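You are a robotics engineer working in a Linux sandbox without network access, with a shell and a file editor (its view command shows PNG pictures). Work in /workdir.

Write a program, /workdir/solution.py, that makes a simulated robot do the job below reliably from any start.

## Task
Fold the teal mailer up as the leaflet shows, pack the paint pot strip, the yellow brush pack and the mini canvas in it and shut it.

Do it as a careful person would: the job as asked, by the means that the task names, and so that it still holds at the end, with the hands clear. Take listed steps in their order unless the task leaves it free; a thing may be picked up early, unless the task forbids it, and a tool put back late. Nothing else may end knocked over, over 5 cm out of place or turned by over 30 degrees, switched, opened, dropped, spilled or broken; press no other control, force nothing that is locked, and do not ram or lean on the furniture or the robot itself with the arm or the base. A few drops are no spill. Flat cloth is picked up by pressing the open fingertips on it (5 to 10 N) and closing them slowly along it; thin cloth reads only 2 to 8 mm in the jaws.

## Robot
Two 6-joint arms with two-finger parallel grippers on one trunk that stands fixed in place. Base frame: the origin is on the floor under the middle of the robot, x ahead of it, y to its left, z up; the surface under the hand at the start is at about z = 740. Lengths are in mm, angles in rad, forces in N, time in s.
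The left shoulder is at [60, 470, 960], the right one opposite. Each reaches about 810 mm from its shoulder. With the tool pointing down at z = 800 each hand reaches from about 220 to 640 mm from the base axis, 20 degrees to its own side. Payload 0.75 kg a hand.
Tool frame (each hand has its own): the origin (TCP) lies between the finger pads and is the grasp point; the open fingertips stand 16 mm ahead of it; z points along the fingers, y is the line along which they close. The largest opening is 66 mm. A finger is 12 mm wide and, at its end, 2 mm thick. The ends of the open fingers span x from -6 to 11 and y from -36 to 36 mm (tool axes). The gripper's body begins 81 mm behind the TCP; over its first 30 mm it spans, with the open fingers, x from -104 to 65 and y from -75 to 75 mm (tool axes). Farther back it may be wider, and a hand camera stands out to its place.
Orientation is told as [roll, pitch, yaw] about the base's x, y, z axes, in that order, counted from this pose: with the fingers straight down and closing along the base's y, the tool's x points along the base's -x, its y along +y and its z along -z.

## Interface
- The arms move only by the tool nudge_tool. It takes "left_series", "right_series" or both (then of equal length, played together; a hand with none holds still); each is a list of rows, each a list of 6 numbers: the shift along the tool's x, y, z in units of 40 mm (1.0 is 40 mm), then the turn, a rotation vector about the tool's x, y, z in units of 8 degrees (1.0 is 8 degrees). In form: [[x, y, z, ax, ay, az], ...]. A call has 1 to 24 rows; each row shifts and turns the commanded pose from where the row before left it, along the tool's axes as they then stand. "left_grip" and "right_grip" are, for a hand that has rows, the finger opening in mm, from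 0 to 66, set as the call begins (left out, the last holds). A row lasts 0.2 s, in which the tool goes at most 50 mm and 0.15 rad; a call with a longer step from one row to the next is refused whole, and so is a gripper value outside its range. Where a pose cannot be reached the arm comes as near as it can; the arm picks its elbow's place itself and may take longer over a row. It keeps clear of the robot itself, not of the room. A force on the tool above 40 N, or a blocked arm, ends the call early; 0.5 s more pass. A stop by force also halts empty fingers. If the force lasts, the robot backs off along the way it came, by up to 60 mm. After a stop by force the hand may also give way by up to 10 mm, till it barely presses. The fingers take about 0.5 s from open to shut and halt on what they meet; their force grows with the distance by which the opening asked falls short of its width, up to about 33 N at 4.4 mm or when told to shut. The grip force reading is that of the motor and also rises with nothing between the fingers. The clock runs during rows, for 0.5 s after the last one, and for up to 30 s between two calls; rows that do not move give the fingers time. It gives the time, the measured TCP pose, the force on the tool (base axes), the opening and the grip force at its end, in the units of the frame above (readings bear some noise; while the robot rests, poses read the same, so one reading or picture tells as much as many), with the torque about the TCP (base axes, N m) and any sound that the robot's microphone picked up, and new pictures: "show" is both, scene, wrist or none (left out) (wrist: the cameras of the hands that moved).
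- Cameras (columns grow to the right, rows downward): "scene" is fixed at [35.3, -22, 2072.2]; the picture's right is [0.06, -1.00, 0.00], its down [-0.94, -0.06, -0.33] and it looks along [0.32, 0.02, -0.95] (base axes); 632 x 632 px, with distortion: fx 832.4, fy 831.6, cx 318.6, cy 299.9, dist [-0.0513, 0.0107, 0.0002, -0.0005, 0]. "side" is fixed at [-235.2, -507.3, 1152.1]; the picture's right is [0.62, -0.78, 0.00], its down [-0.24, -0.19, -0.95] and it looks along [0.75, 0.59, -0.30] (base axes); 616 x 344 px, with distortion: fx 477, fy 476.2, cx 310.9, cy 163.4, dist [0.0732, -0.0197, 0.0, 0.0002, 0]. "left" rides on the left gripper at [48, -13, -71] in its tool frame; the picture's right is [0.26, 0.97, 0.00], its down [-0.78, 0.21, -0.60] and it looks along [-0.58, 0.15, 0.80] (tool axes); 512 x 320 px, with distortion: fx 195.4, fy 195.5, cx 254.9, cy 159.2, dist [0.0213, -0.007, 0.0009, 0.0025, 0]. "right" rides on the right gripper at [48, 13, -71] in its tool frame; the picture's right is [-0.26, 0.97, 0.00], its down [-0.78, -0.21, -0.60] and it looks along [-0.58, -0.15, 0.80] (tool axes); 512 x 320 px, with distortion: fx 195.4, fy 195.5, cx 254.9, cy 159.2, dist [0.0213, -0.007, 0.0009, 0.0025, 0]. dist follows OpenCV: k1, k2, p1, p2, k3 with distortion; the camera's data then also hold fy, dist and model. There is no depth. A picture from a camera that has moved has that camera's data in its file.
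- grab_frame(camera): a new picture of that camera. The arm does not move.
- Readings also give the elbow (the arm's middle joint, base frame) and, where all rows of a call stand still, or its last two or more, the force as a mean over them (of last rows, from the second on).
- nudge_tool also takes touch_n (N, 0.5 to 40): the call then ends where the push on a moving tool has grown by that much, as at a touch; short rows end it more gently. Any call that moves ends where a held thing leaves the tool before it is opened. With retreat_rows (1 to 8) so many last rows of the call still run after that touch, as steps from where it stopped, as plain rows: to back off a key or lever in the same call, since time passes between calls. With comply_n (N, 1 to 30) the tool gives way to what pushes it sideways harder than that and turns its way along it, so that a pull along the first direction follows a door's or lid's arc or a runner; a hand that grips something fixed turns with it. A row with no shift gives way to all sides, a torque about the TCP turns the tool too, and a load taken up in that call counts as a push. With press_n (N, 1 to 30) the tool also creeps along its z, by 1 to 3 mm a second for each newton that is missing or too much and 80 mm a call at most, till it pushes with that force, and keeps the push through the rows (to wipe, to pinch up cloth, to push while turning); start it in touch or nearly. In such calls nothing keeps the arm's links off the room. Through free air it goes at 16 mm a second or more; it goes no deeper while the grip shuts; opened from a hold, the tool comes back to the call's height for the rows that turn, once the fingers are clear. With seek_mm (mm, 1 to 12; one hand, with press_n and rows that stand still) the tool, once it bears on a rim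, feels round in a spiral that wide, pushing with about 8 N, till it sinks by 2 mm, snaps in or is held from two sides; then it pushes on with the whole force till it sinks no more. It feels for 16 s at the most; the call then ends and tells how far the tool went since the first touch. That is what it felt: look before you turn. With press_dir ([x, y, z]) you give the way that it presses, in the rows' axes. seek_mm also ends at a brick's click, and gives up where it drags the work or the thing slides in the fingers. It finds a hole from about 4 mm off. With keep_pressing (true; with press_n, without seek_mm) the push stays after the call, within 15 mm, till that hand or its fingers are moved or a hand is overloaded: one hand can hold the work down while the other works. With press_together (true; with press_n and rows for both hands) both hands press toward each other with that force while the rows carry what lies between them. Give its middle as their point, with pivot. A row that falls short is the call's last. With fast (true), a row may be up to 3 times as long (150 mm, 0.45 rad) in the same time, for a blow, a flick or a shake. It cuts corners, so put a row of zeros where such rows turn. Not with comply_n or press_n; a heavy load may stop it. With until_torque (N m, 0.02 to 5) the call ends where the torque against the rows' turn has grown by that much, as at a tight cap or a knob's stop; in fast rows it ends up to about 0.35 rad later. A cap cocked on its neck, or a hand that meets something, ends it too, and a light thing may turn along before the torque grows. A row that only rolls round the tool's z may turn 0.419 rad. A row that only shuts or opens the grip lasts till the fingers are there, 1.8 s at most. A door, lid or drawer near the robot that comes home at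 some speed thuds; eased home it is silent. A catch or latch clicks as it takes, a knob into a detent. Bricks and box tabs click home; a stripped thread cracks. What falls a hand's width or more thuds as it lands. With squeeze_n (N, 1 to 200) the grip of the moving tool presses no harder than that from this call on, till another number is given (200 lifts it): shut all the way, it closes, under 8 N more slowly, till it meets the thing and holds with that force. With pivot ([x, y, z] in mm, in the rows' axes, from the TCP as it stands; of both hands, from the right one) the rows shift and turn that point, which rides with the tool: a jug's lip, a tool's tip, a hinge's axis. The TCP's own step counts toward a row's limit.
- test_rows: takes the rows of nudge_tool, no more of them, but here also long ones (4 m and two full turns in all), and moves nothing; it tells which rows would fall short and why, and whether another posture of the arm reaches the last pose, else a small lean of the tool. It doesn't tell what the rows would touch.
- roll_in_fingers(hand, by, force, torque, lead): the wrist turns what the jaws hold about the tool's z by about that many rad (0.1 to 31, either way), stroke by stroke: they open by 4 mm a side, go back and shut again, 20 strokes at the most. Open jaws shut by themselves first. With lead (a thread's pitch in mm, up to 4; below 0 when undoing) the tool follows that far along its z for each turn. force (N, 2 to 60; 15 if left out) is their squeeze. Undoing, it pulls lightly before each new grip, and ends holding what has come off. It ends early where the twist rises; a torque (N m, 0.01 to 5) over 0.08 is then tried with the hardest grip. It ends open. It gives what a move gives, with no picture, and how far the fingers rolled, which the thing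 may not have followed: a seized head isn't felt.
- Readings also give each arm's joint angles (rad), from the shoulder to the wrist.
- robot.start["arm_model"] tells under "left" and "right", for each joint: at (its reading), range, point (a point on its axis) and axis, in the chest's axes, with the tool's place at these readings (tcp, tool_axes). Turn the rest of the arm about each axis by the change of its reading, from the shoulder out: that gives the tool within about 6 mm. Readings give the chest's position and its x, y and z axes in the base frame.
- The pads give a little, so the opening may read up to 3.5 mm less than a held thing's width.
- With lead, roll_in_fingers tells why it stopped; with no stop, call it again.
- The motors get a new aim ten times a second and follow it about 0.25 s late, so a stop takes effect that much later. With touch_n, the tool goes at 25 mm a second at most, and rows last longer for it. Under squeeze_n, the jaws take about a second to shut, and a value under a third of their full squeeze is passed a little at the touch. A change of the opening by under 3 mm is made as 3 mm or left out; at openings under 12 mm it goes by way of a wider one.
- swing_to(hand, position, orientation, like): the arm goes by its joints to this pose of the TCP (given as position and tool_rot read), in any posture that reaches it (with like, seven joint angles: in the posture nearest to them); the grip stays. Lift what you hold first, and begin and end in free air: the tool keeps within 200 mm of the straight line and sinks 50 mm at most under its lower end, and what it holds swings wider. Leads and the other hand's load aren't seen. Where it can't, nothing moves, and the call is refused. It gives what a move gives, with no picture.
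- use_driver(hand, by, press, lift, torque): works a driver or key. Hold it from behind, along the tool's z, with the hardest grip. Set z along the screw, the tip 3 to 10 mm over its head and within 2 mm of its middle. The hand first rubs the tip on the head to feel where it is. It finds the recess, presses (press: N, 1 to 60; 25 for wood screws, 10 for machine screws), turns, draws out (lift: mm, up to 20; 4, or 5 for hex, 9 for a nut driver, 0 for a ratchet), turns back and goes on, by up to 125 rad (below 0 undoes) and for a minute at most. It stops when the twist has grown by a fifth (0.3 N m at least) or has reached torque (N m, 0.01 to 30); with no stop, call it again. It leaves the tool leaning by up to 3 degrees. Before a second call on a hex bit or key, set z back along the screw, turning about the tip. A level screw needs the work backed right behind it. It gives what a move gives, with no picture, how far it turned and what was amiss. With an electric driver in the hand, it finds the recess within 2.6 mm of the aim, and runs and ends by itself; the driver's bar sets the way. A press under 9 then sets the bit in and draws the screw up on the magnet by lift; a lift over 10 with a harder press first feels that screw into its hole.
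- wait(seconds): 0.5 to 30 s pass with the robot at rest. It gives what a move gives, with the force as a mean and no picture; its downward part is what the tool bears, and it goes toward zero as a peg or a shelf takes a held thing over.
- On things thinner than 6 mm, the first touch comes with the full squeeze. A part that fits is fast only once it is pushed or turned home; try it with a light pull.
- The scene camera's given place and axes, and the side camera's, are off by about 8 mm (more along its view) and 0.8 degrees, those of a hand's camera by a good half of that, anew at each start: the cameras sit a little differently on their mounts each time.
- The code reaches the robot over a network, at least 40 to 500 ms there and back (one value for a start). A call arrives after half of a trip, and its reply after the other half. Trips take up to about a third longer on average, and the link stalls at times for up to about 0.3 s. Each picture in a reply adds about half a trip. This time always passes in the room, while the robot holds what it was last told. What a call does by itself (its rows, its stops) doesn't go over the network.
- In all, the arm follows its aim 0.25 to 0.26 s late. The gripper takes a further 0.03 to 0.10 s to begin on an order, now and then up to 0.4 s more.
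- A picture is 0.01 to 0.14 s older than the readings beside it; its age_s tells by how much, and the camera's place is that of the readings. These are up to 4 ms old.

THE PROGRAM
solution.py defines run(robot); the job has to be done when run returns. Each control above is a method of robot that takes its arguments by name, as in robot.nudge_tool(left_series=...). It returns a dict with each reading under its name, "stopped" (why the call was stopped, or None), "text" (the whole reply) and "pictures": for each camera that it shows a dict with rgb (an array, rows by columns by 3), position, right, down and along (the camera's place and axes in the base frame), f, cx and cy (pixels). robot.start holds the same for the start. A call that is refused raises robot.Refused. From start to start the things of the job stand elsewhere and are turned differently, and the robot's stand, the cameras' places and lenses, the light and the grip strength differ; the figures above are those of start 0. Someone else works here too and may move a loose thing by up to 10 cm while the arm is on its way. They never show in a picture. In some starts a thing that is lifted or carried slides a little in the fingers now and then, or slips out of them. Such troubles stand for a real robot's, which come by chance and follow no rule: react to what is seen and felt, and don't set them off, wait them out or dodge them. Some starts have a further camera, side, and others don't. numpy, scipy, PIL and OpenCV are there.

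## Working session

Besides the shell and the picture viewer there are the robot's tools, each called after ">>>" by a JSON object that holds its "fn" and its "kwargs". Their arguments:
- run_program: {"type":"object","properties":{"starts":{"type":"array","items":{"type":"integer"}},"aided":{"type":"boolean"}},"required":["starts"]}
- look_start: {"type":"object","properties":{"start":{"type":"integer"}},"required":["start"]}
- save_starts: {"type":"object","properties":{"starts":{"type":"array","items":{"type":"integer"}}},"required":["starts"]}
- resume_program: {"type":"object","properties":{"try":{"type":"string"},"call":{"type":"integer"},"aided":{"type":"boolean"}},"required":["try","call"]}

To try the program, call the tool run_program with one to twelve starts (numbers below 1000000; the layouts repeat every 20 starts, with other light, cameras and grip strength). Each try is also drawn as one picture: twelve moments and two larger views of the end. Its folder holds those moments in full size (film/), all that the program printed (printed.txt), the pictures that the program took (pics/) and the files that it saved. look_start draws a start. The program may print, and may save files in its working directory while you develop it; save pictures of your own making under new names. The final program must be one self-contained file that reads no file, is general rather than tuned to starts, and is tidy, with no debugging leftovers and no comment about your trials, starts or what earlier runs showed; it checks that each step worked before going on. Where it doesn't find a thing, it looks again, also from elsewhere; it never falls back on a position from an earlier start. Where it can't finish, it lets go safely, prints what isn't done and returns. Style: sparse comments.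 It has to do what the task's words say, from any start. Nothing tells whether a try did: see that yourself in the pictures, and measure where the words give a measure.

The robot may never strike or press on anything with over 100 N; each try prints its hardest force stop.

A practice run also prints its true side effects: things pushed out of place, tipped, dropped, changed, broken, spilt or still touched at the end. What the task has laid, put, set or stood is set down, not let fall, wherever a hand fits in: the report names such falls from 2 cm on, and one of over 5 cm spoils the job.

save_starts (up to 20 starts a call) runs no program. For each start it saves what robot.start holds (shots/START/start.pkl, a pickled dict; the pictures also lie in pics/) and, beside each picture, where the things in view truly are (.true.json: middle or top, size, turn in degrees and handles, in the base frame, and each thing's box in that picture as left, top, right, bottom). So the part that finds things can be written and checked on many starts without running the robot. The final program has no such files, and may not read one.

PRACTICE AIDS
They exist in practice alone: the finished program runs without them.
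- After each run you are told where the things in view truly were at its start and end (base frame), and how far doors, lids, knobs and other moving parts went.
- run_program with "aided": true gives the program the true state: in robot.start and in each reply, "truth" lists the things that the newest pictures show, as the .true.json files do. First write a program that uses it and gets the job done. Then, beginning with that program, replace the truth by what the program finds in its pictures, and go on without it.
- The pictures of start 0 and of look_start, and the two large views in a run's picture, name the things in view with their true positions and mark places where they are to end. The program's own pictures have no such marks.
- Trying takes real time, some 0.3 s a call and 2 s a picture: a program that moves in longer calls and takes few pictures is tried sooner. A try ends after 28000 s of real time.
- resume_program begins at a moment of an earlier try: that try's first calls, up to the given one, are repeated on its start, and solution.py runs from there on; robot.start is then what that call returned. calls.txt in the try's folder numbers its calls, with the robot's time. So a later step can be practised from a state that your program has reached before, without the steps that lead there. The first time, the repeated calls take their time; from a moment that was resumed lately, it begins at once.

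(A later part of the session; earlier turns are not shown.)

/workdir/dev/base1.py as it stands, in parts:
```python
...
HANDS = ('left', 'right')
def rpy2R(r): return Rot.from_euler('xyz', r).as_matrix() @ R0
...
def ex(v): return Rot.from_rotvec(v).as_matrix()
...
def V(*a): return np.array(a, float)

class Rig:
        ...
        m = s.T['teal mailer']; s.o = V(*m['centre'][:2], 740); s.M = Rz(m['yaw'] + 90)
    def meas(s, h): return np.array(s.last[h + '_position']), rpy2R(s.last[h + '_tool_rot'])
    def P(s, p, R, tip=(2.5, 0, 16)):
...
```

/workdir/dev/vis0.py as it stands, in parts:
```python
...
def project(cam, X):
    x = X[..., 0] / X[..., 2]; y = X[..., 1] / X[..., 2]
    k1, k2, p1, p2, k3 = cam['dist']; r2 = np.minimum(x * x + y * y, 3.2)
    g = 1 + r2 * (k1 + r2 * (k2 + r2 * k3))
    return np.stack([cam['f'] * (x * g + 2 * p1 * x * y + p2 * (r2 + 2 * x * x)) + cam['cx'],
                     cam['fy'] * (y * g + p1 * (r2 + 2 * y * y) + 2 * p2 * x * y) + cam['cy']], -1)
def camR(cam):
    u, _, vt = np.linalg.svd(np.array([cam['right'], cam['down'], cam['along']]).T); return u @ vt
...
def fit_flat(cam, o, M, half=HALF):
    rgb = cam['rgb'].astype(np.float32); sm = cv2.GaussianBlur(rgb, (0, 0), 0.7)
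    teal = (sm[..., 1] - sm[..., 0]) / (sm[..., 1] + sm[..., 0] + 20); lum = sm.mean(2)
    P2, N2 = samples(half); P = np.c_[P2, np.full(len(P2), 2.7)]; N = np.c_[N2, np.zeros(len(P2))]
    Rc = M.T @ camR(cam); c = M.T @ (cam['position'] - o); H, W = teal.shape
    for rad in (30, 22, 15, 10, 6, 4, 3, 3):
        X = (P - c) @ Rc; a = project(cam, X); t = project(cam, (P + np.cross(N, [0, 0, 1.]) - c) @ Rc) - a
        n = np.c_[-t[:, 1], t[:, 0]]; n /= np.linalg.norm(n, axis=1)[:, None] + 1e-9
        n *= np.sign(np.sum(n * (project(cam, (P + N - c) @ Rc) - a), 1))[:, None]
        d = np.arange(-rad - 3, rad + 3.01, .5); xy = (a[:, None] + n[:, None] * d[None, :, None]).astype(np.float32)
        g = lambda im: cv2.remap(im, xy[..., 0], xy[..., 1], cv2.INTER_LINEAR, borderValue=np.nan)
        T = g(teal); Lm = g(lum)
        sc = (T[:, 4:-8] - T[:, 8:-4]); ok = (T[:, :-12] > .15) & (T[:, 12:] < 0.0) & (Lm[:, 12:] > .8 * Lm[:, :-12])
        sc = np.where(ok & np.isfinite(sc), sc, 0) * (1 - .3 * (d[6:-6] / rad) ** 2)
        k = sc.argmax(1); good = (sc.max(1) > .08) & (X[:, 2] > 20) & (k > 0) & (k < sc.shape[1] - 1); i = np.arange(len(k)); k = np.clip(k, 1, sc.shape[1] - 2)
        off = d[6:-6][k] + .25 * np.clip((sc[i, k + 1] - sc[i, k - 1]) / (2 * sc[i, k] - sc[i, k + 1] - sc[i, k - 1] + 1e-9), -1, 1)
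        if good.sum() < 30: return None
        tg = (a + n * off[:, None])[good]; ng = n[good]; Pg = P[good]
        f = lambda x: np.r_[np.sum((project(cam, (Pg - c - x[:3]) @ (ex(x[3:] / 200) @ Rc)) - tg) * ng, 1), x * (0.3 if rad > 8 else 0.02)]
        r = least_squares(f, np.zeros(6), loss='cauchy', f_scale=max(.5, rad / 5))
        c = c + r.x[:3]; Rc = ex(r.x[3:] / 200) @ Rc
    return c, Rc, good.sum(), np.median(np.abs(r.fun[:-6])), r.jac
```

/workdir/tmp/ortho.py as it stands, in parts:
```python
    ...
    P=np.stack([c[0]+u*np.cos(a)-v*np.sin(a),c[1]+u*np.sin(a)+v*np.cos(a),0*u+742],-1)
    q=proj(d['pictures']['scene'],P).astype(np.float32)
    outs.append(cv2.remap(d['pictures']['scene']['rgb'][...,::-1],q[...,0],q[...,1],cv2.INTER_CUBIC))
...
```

View /workdir/tmp/m.png

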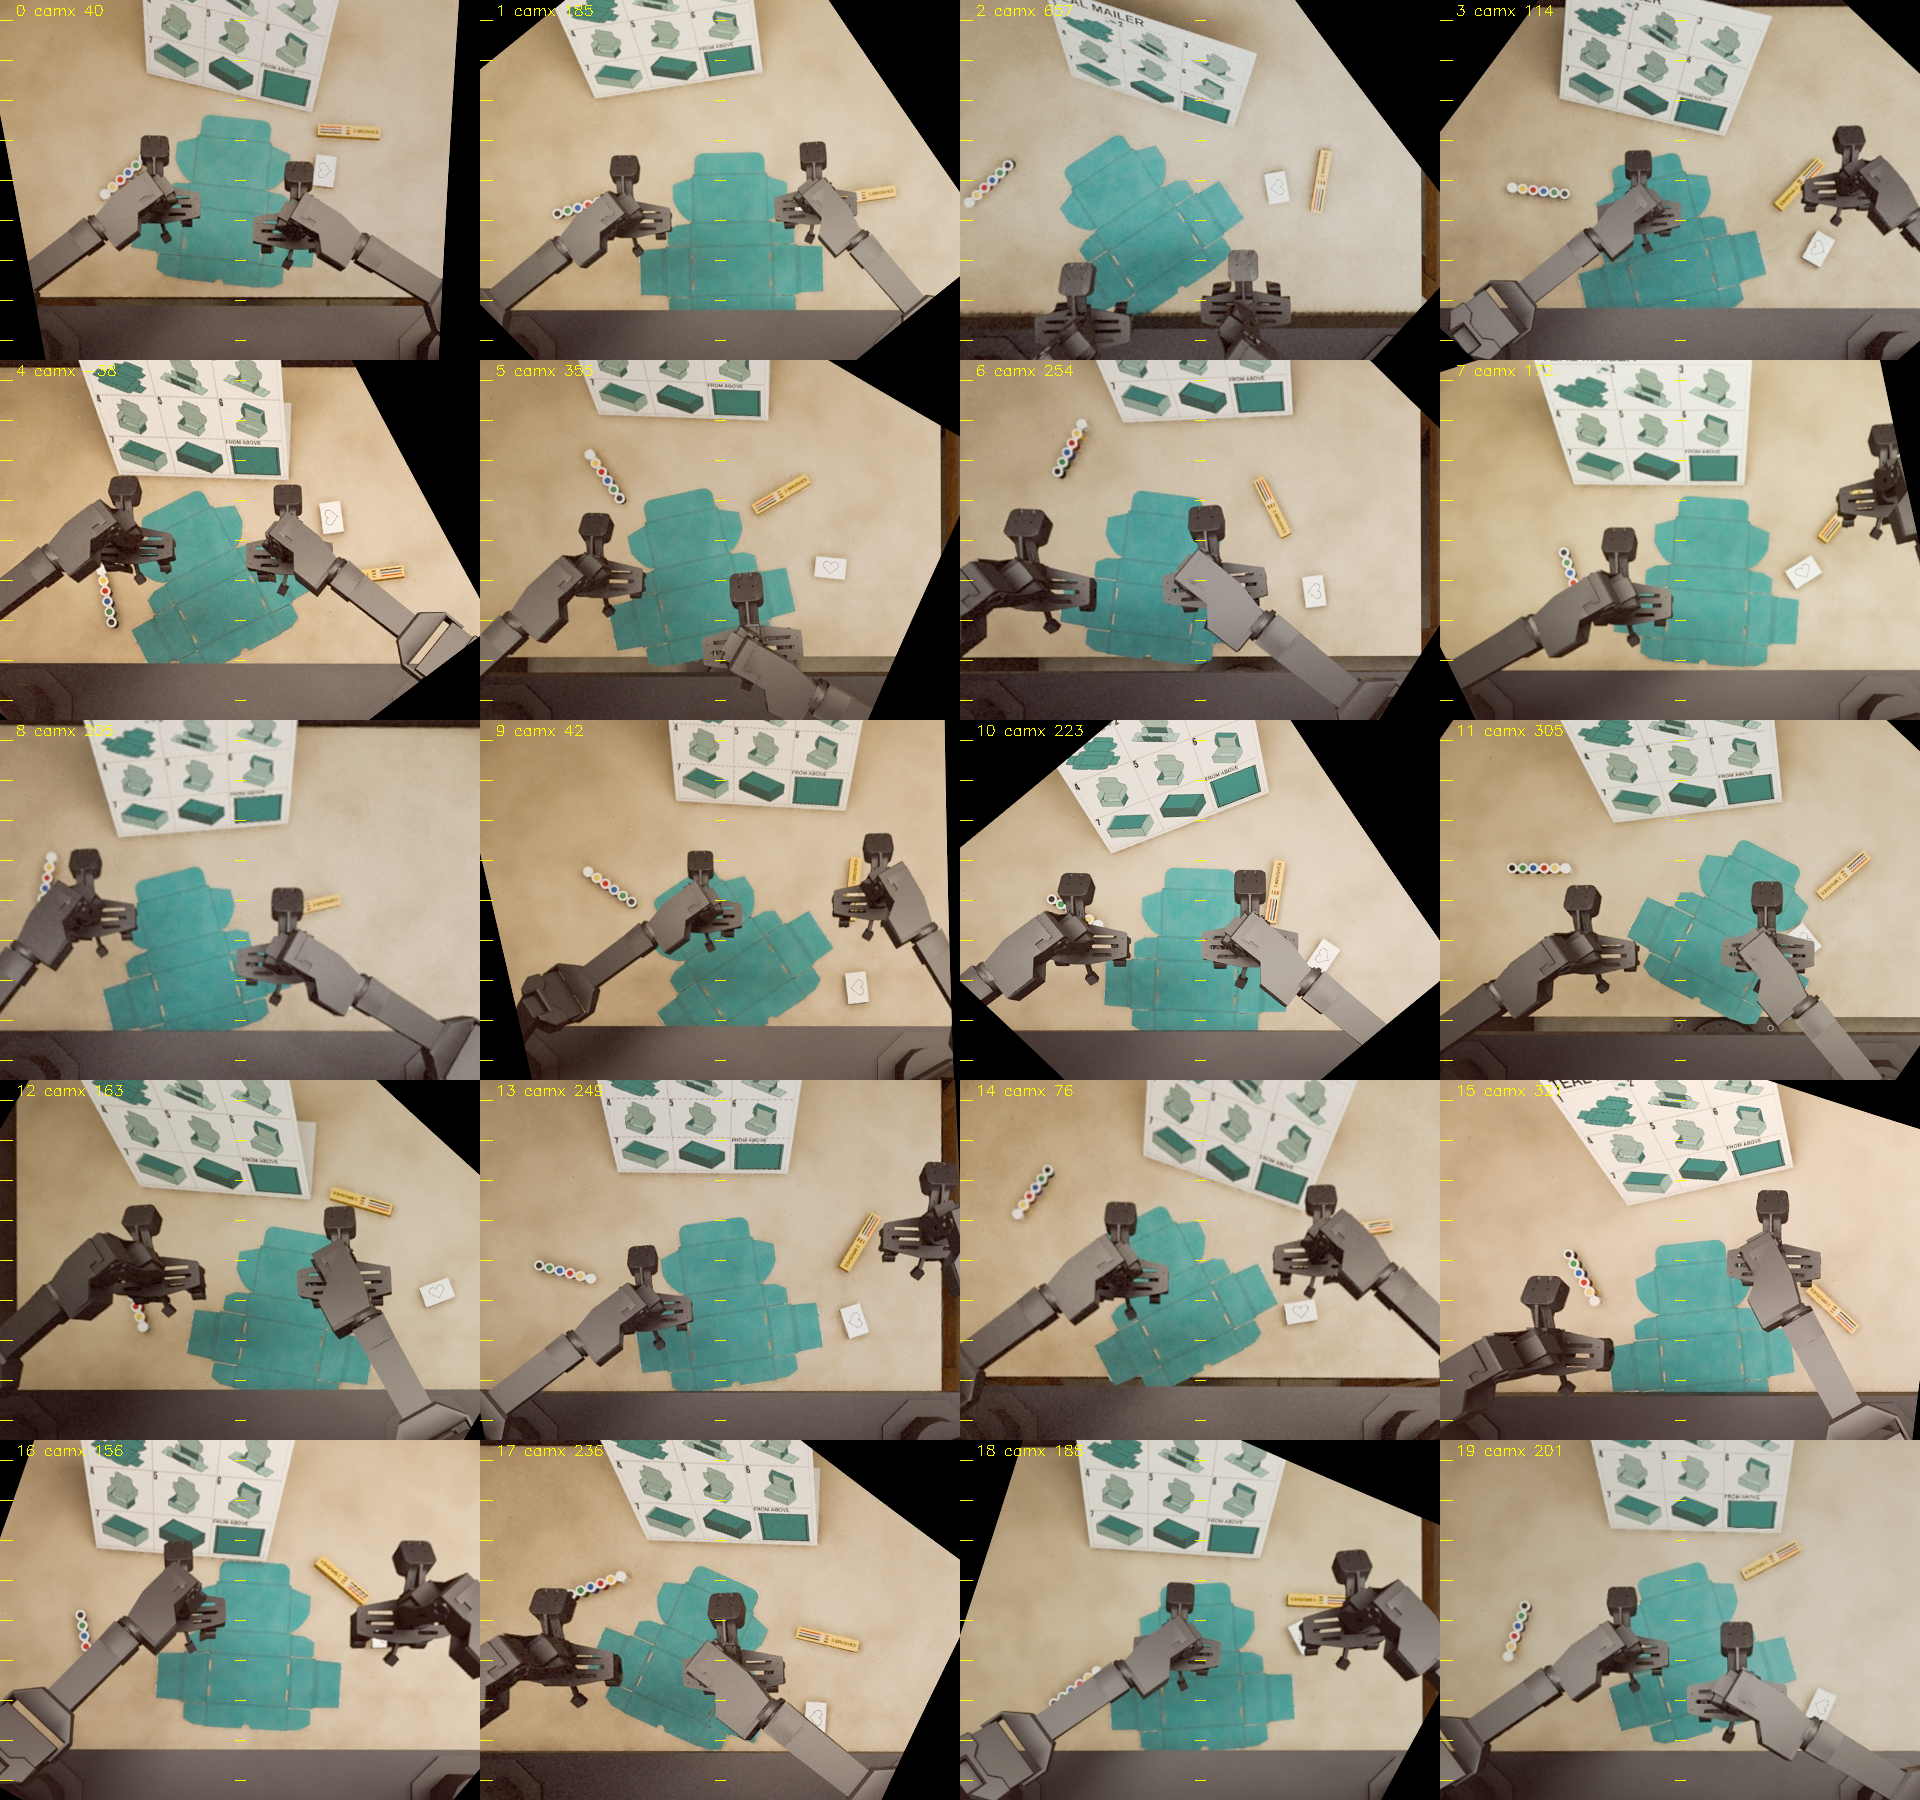

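```bash
cd /workdir/dev && cat > /tmp/apex.py <<'E'
for f in ('base1','kin0','vis0'): exec(open(f'/workdir/dev/{f}.py').read())
np.set_printoptions(precision=2)
CAL={(16,'l'):([5.97,-0.28,-7.77],[.38,-.25,0]),(16,'r'):([4.63,.4,-2.15],[.29,-.41,0]),(7,'l'):([-9.33,1.45,9.08],[.02,.15,0]),(7,'r'):([4.33,-1.25,-3.51],[-.68,-.02,0]),(13,'l'):([-3.07,5.08,-1.85],[-.36,-.18,0]),(13,'r'):([8.38,1.52,-10.63],[.13,-.41,0]),(5,'l'):([2.4,2.51,7.12],[-.44,-.17,0]),(5,'r'):([6.7,-1.74,-6.76],[-.03,-.15,0])}
rays={1:[],-1:[]};tiles=[];res={}
for st in (16,7,13,5):
    L=pickle.load(open(f'/workdir/runs/006_start{st}/log.pkl','rb'))
    for h in HANDS:
        rs=[r for r in L if h in r['pictures']]; cam=rs[0]['pictures'][h]
        st_=np.array([r['pictures'][h]['rgb'].max(2) for r in rs]); im=np.percentile(st_,40,axis=0).astype(np.float32)
        Rm=rpy2R(rs[0][h+'_tool_rot']); cl=Rm.T@(cam['position']-rs[0][h+'_position']); Rl=Rm.T@camR(cam)
        ct,cr=CAL[st,h[0]]; c=cl+ct; Rc=ex(np.radians(cr))@Rl
        t=cv2.cvtColor(cv2.resize(np.clip(im*1.8,0,255).astype(np.uint8)[80:200,150:360],None,fx=4,fy=4,interpolation=cv2.INTER_CUBIC),cv2.COLOR_GRAY2BGR)
        for s in (1,-1):
            for P in ((8.5,33,16),(8.5,35,16),(-3.5,33,16),(11,33,0),(-6,33,0)):
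                a=project(cam,(V(P[0],s*P[1],P[2])-c)@Rc); cv2.circle(t,(int((a[0]-150+.5)*4),int((a[1]-80+.5)*4)),2,(0,0,255),-1)
        cv2.putText(t,'%d %s f=%.0f %s'%(st,h,cam['f'],cl),(5,20),0,.6,(0,255,255))
        tiles.append(t); res[st,h]=(im,cam,c,Rc)
pickle.dump(res,open('/workdir/tmp/fing.pkl','wb'))
cv2.imwrite('/workdir/tmp/m.png',np.vstack([np.hstack(tiles[i:i+2]) for i in range(0,8,2)]))
E
python3 /tmp/apex.py
```

```text
(no output)
```

View /workdir/tmp/m.png

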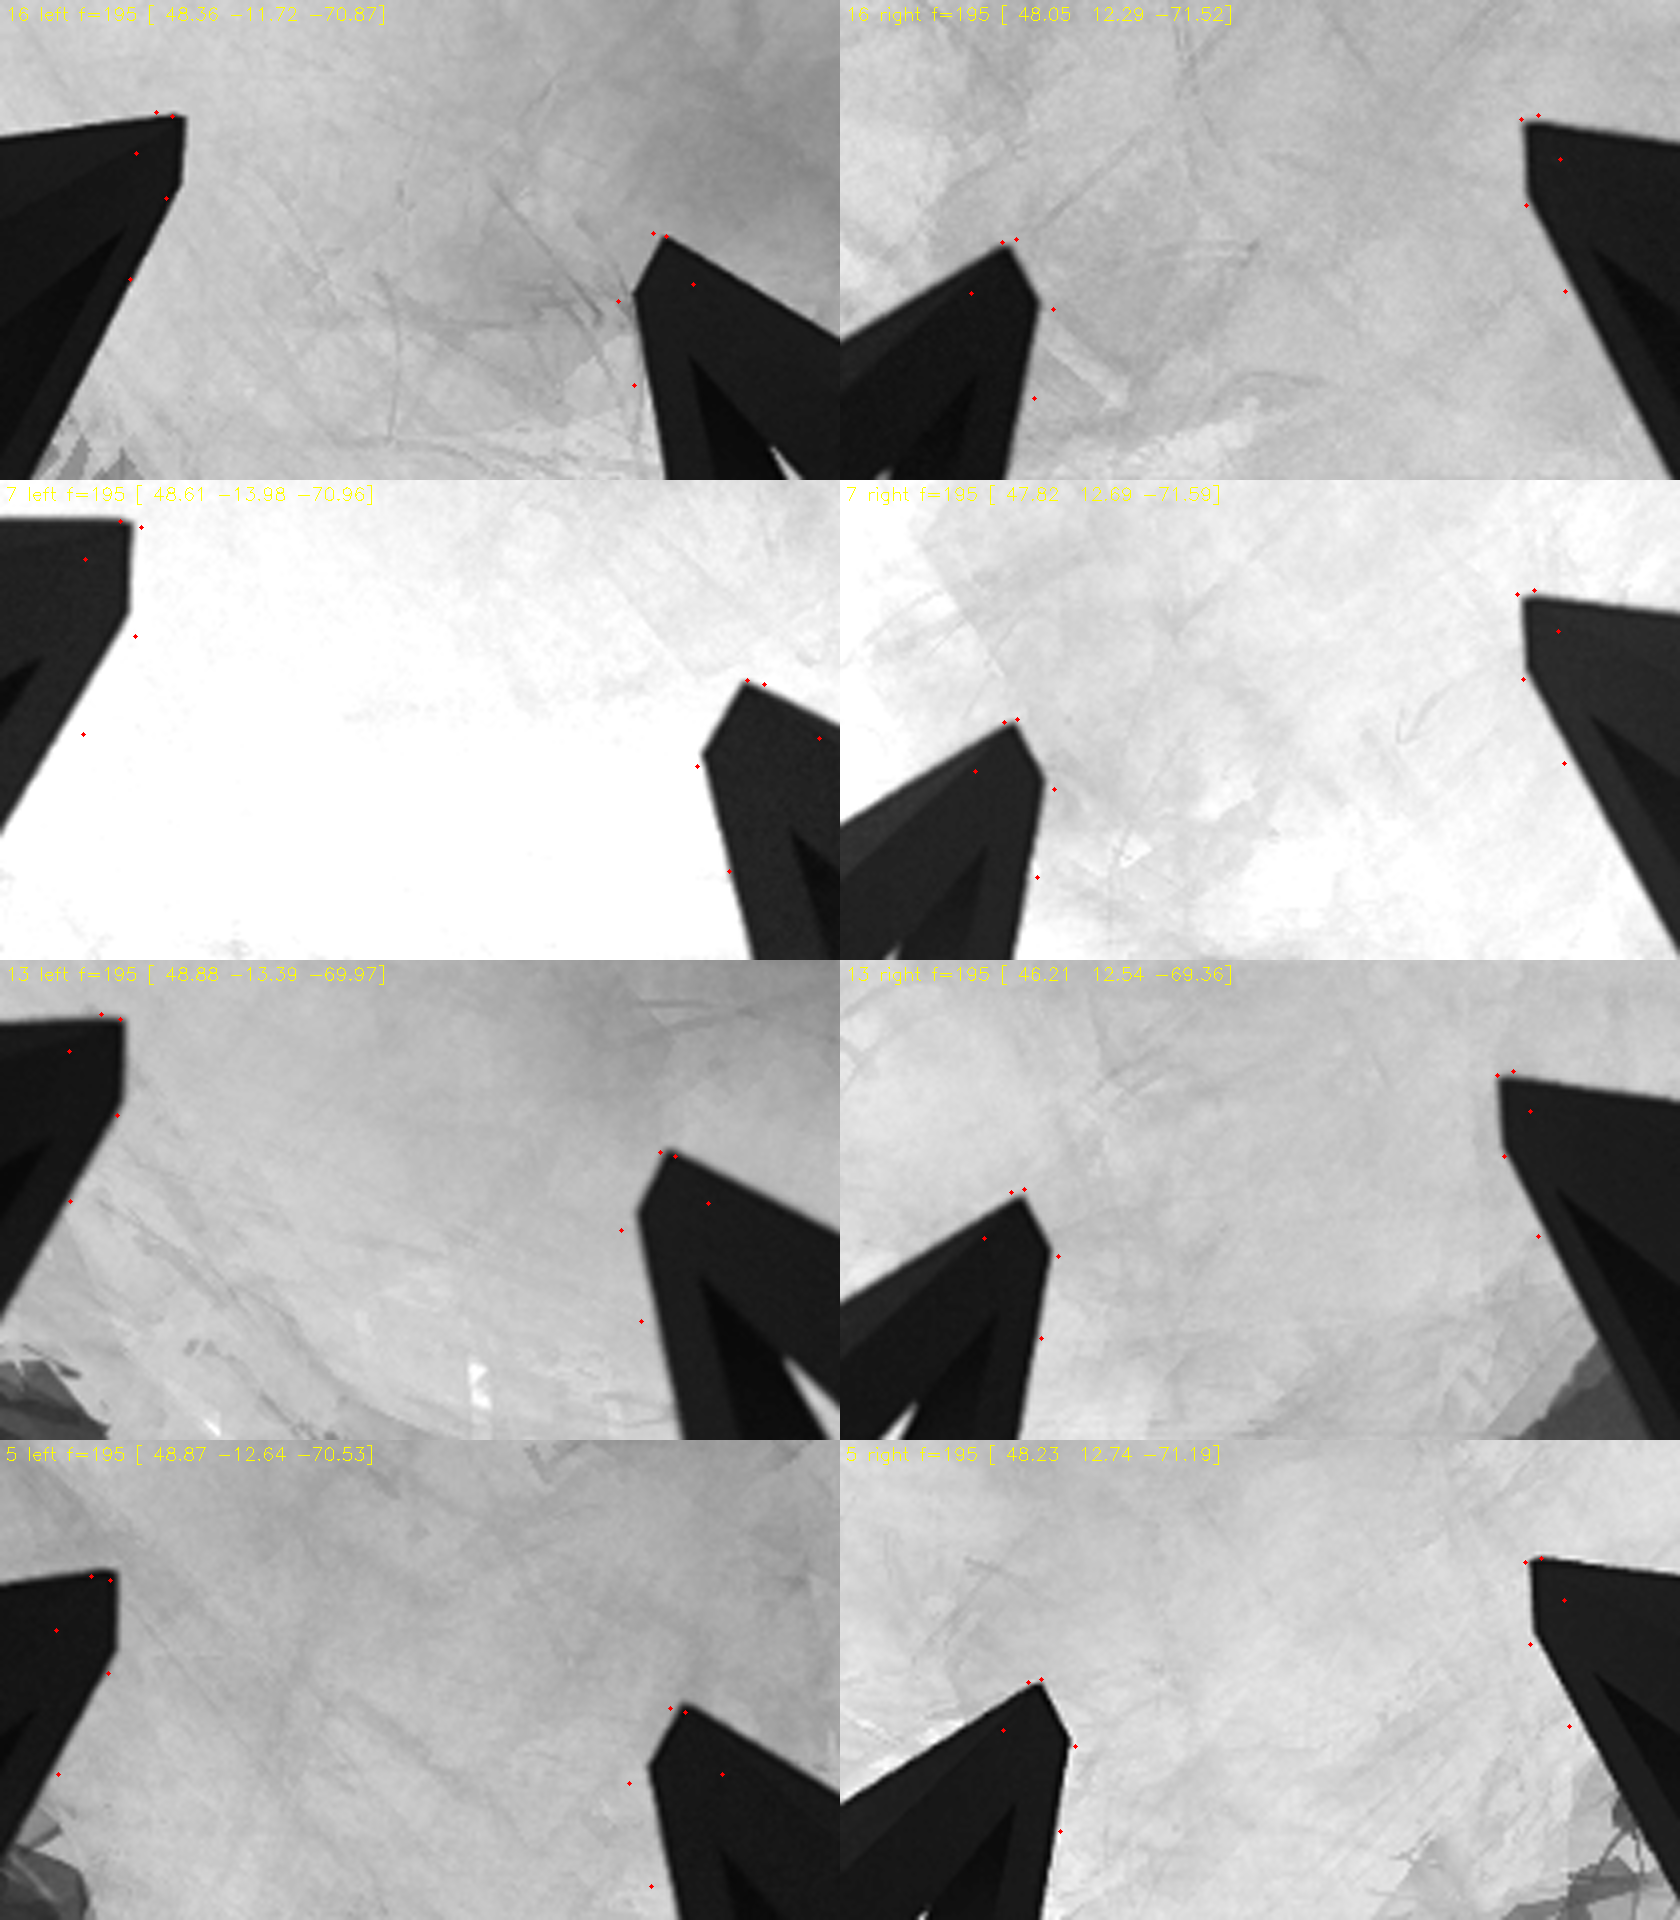

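```bash
cd /workdir; ls; ls dev runs; cat dev/base1.py; cat dev/kin0.py; cat dev/vis0.py
```

```text
dev
pics
runs
shots
solution.py
start0
tmp
dev:
base0.py
base1.py
e1.py
e2.py
e3.py
e4.py
e5.py
kin0.py
mont.py
vis0.py

runs:
002_start16
003_start16
004_start16
005_start16
006_start13
006_start16
006_start5
006_start7
import time, pickle
import numpy as np
import cv2
from scipy.spatial.transform import Rotation as Rot
np.set_printoptions(precision=1, suppress=True, linewidth=200)
R0 = np.diag([-1.0, 1.0, -1.0])
HANDS = ('left', 'right')
def rpy2R(r): return Rot.from_euler('xyz', r).as_matrix() @ R0
def rv(R): return Rot.from_matrix(R).as_rotvec()
def ex(v): return Rot.from_rotvec(v).as_matrix()
def Rx(d): return ex([np.radians(d), 0, 0])
def Ry(d): return ex([0, np.radians(d), 0])
def Rz(d): return ex([0, 0, np.radians(d)])
def V(*a): return np.array(a, float)

class Rig:
    def __init__(s, robot):
        s.r = robot; s.last = robot.start; s.n = 0
        s.cmd = {h: s.meas(h) for h in HANDS}
        s.o = V(0, 0, 740); s.M = np.eye(3)
        s.log = []
        s.T = {}
        s.note(robot.start)
    def note(s, r):
        for t in r.get('truth', []): s.T[t['name'].replace('teal mailer ', '')] = t
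        s.fresh = {t['name'].replace('teal mailer ', '') for t in r.get('truth', [])}
    def true_frame(s):
        m = s.T['teal mailer']; s.o = V(*m['centre'][:2], 740); s.M = Rz(m['yaw'] + 90)
    def meas(s, h): return np.array(s.last[h + '_position']), rpy2R(s.last[h + '_tool_rot'])
    def P(s, p, R, tip=(2.5, 0, 16)):
        R = s.M @ R @ R0
        return s.o + s.M @ V(*p) - R @ V(*tip), R
    def angles(s):
        ab = lambda n: ''.join(w[0] for w in n.split()) if ' ' in n else n
        m = s.T['teal mailer']
        return 'box %s %s t%s ' % (s.M.T @ (V(*m['centre']) - s.o), m['yaw'], m['tilt']) + ' '.join('%s=%.0f' % (ab(n), s.T[n]['now']) for n in sorted(s.fresh) if abs(s.T[n].get('now', 0)) > 0.9)
    def go(s, tag='', left=None, right=None, step=20., astep=0.12, show=None, hold=0, quiet=False, **kw):
        paths = {h: (w if isinstance(w, list) else [w]) for h, w in (('left', left), ('right', right)) if w is not None}
        K = max(len(w) for w in paths.values())
        rows = {h: [] for h in paths}; poses = {h: [] for h in paths}
        cur = dict(s.cmd)
        for k in range(K):
            tg = {h: w[min(k, len(w) - 1)] for h, w in paths.items()}
            n = max(int(np.ceil(max(1, np.linalg.norm(tg[h][0] - cur[h][0]) / step, np.linalg.norm(rv(cur[h][1].T @ tg[h][1])) / astep))) for h in tg)
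            for h in tg:
                (p, R), (p1, R1) = cur[h], tg[h]; w = rv(R.T @ R1)
                for i in range(n):
                    rows[h].append([float(x) for x in (*((R @ ex(w * i / n)).T @ (p1 - p) / n / 40), *(w / n / np.radians(8)))])
                    poses[h].append((p + (p1 - p) * (i + 1) / n, R @ ex(w * (i + 1) / n)))
                cur[h] = tg[h]
        for h in rows:
            rows[h] += [[0.] * 6] * hold; poses[h] += [cur[h]] * hold
        N = len(next(iter(rows.values())))
        for i in range(0, N, 24):
            a = {h + '_series': rows[h][i:i + 24] for h in rows}
            if show and i + 24 >= N: a['show'] = show
            r = s.r.nudge_tool(**a, **kw); s.last = r; s.note(r); s.n += 1
            for h in rows: s.cmd[h] = poses[h][min(i + 24, N) - 1]
            if r['stopped']:
                print('STOP', r['stopped'], '|', r['text'].split('t: ')[0][:300])
                for h in rows: s.cmd[h] = s.meas(h)
                break
        if not quiet: s.report(tag, rows)
        s.keep(tag, r)
        return r
    def keep(s, tag, r):
        s.log.append(dict(tag=tag, cmd=dict(s.cmd), **{k: v for k, v in r.items()}))
    def save(s): pickle.dump(s.log, open('log.pkl', 'wb'))
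    def report(s, tag, hs=HANDS):
        r = s.last; o = '%d %s ' % (s.n, tag)
        for h in hs:
            p, R = s.meas(h)
            o += '%s tip %s err %s F %s w %.1f | ' % (h[0].upper(), s.M.T @ (p + R @ V(2.5, 0, 16) - s.o), s.M.T @ (p - s.cmd[h][0]), s.M.T @ V(*r.get(h + '_mean force', r[h + '_contact_force'])), r[h + '_width'])
        snd = [l for l in r['text'].split('\n') if 'sound' in l or 'heard' in l]
        print(o, s.angles() if s.T else '', *snd)
    def snap(s, *cams):
        fr = set()
        for c in cams:
            r = s.r.grab_frame(camera=c); s.note(r); fr |= s.fresh; s.keep('snap', r)
        s.fresh = fr
        if s.T: print('   snap', s.angles())
def fk_model(m, q):
    R = np.eye(3); t = np.zeros(3)
    for i in range(7):
        if i == 2: continue
        a = np.array(m['axis'][i]); a /= np.linalg.norm(a); p = np.array(m['point'][i])
        E = ex(a * (q[i] - m['at'][i]))
        t = t + R @ (p - E @ p); R = R @ E
    return R @ np.array(m['tcp']) + t + [0, 0, 960], R @ np.array(m['tool_axes']).T

SGN = {'left': 1.0, 'right': -1.0}
UP, FORE, HAND, OFF = 300.0, 300.0, 199.7, 59.55
def _r(ax, a):
    c, s = np.cos(a), np.sin(a)
    return np.array({0: [[1, 0, 0], [0, c, -s], [0, s, c]], 1: [[c, 0, s], [0, 1, 0], [-s, 0, c]], 2: [[c, -s, 0], [s, c, 0], [0, 0, 1]]}[ax])
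def chain(h, q):
    s = SGN[h]; S = V(60, 470 * s, 960)
    A = _r(2, -s * q[0]); B = A @ _r(1, q[1]); E = S + B @ V(OFF, 0, UP)
    C = B @ _r(1, q[2]); W = E + C[:, 2] * FORE
    D = C @ _r(2, -s * q[3]); F = D @ _r(1, q[4]); G = F @ _r(2, -s * q[5])
    return W + G[:, 2] * HAND, G, [S, S, E, W, W, W], [-s * A[:, 2], A[:, 1], B[:, 1], -s * C[:, 2], D[:, 1], -s * F[:, 2]]
def fk(h, q): return chain(h, q)[:2]
def jac(h, q):
    p, R, pts, axs = chain(h, q)
    return np.array([np.r_[np.cross(a, p - o), a] for o, a in zip(pts, axs)]).T
def ik(h, p, R, near):
    s = SGN[h]; w = p - R[:, 2] * HAND - V(60, 470 * s, 960)
    q0 = -s * np.arctan2(w[1], w[0]); r = np.hypot(w[0], w[1]); d = np.linalg.norm(w)
    L = np.hypot(UP, OFF); b = np.arctan2(OFF, UP)
    c = (d * d - L * L - FORE ** 2) / (2 * L * FORE)
    if abs(c) > 1: return None
    e = np.arccos(c)
    q1 = np.arctan2(r, w[2]) - np.arctan2(FORE * np.sin(e), L + FORE * c) - b
    q2 = e + b
    N = (_r(2, -s * q0) @ _r(1, q1 + q2)).T @ R
    best = None
    for f in (1, -1):
        q4 = f * np.arccos(np.clip(N[2, 2], -1, 1))
        q = V(q0, q1, q2, -s * np.arctan2(f * N[1, 2], f * N[0, 2]), q4, -s * np.arctan2(f * N[2, 1], -f * N[2, 0]))
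        q[[3, 5]] = near[[3, 5]] + (q[[3, 5]] - near[[3, 5]] + np.pi) % (2 * np.pi) - np.pi
        if best is None or np.abs(q - near).sum() < np.abs(best - near).sum(): best = q
    return best
def q6(r, h): return np.array(r[h + '_joint angles'])[[0, 1, 3, 4, 5, 6]]
from scipy import ndimage as ndi
from scipy.optimize import least_squares
def project(cam, X):
    x = X[..., 0] / X[..., 2]; y = X[..., 1] / X[..., 2]
    k1, k2, p1, p2, k3 = cam['dist']; r2 = np.minimum(x * x + y * y, 3.2)
    g = 1 + r2 * (k1 + r2 * (k2 + r2 * k3))
    return np.stack([cam['f'] * (x * g + 2 * p1 * x * y + p2 * (r2 + 2 * x * x)) + cam['cx'],
                     cam['fy'] * (y * g + p1 * (r2 + 2 * y * y) + 2 * p2 * x * y) + cam['cy']], -1)
def camR(cam):
    u, _, vt = np.linalg.svd(np.array([cam['right'], cam['down'], cam['along']]).T); return u @ vt
def true_pose(truth):
    T = {t['name'].replace('teal mailer ', ''): t for t in truth}
    ref = {'teal mailer': (0, 0), 'back wall': (91.1, 0), 'front wall': (-90.9, 0), 'lid': (180.4, 0), 'tuck flap': (266, 0)}
    for n, s in (('left', 1), ('right', -1)):
        ref.update({n + ' back ear': (89.7, s * 127.3), n + ' front ear': (-89.7, s * 127.3), n + ' inner wall': (0, s * 198.35), n + ' outer wall': (0, s * 133), n + ' wall top': (0, s * 165.8), n + ' lid wing': (181.7, s * 113.8)})
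    a = np.array([complex(*ref[n]) for n in T if n in ref]); b = np.array([complex(*T[n]['centre'][:2]) for n in T if n in ref])
    r = np.sum((b - b.mean()) * np.conj(a - a.mean())); r /= abs(r); o = b.mean() - r * a.mean()
    return V(o.real, o.imag, 740), Rz(np.degrees(np.angle(r)))
HALF = [(-110, 0), (-113, 7), (-120, 10), (-120, 101), (-117.8, 102), (-116, 133), (-102, 157), (-67, 157), (-61.5, 155), (-61.5, 163), (-58, 164), (-55, 226.7), (55, 226.7), (58, 164), (61.5, 163), (61.5, 155), (67, 157), (102, 157), (116, 133), (118, 102), (122, 95), (125, 100), (129, 107.5), (136, 117), (148, 127.5), (172, 141.5), (216, 141.5), (233, 94), (240.5, 93), (241, 88), (274, 88), (283, 85.5), (289.5, 79), (292, 70), (292, 0)]
def samples(half, ds=4):
    poly = np.array(half + [(u, -v) for u, v in half[-2:0:-1]], float); P = []; N = []
    for a, b in zip(poly, np.roll(poly, -1, 0)):
        L = np.linalg.norm(b - a); n = int(L / ds)
        for i in range(n):
            P.append(a + (b - a) * (i + .5) / n); N.append(np.array([-(b - a)[1], (b - a)[0]]) / L)
    return np.array(P), np.array(N)
def fit_flat(cam, o, M, half=HALF):
    rgb = cam['rgb'].astype(np.float32); sm = cv2.GaussianBlur(rgb, (0, 0), 0.7)
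    teal = (sm[..., 1] - sm[..., 0]) / (sm[..., 1] + sm[..., 0] + 20); lum = sm.mean(2)
    P2, N2 = samples(half); P = np.c_[P2, np.full(len(P2), 2.7)]; N = np.c_[N2, np.zeros(len(P2))]
    Rc = M.T @ camR(cam); c = M.T @ (cam['position'] - o); H, W = teal.shape
    for rad in (30, 22, 15, 10, 6, 4, 3, 3):
        X = (P - c) @ Rc; a = project(cam, X); t = project(cam, (P + np.cross(N, [0, 0, 1.]) - c) @ Rc) - a
        n = np.c_[-t[:, 1], t[:, 0]]; n /= np.linalg.norm(n, axis=1)[:, None] + 1e-9
        n *= np.sign(np.sum(n * (project(cam, (P + N - c) @ Rc) - a), 1))[:, None]
        d = np.arange(-rad - 3, rad + 3.01, .5); xy = (a[:, None] + n[:, None] * d[None, :, None]).astype(np.float32)
        g = lambda im: cv2.remap(im, xy[..., 0], xy[..., 1], cv2.INTER_LINEAR, borderValue=np.nan)
        T = g(teal); Lm = g(lum)
        sc = (T[:, 4:-8] - T[:, 8:-4]); ok = (T[:, :-12] > .15) & (T[:, 12:] < 0.0) & (Lm[:, 12:] > .8 * Lm[:, :-12])
        sc = np.where(ok & np.isfinite(sc), sc, 0) * (1 - .3 * (d[6:-6] / rad) ** 2)
        k = sc.argmax(1); good = (sc.max(1) > .08) & (X[:, 2] > 20) & (k > 0) & (k < sc.shape[1] - 1); i = np.arange(len(k)); k = np.clip(k, 1, sc.shape[1] - 2)
        off = d[6:-6][k] + .25 * np.clip((sc[i, k + 1] - sc[i, k - 1]) / (2 * sc[i, k] - sc[i, k + 1] - sc[i, k - 1] + 1e-9), -1, 1)
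        if good.sum() < 30: return None
        tg = (a + n * off[:, None])[good]; ng = n[good]; Pg = P[good]
        f = lambda x: np.r_[np.sum((project(cam, (Pg - c - x[:3]) @ (ex(x[3:] / 200) @ Rc)) - tg) * ng, 1), x * (0.3 if rad > 8 else 0.02)]
        r = least_squares(f, np.zeros(6), loss='cauchy', f_scale=max(.5, rad / 5))
        c = c + r.x[:3]; Rc = ex(r.x[3:] / 200) @ Rc
    return c, Rc, good.sum(), np.median(np.abs(r.fun[:-6])), r.jac
```

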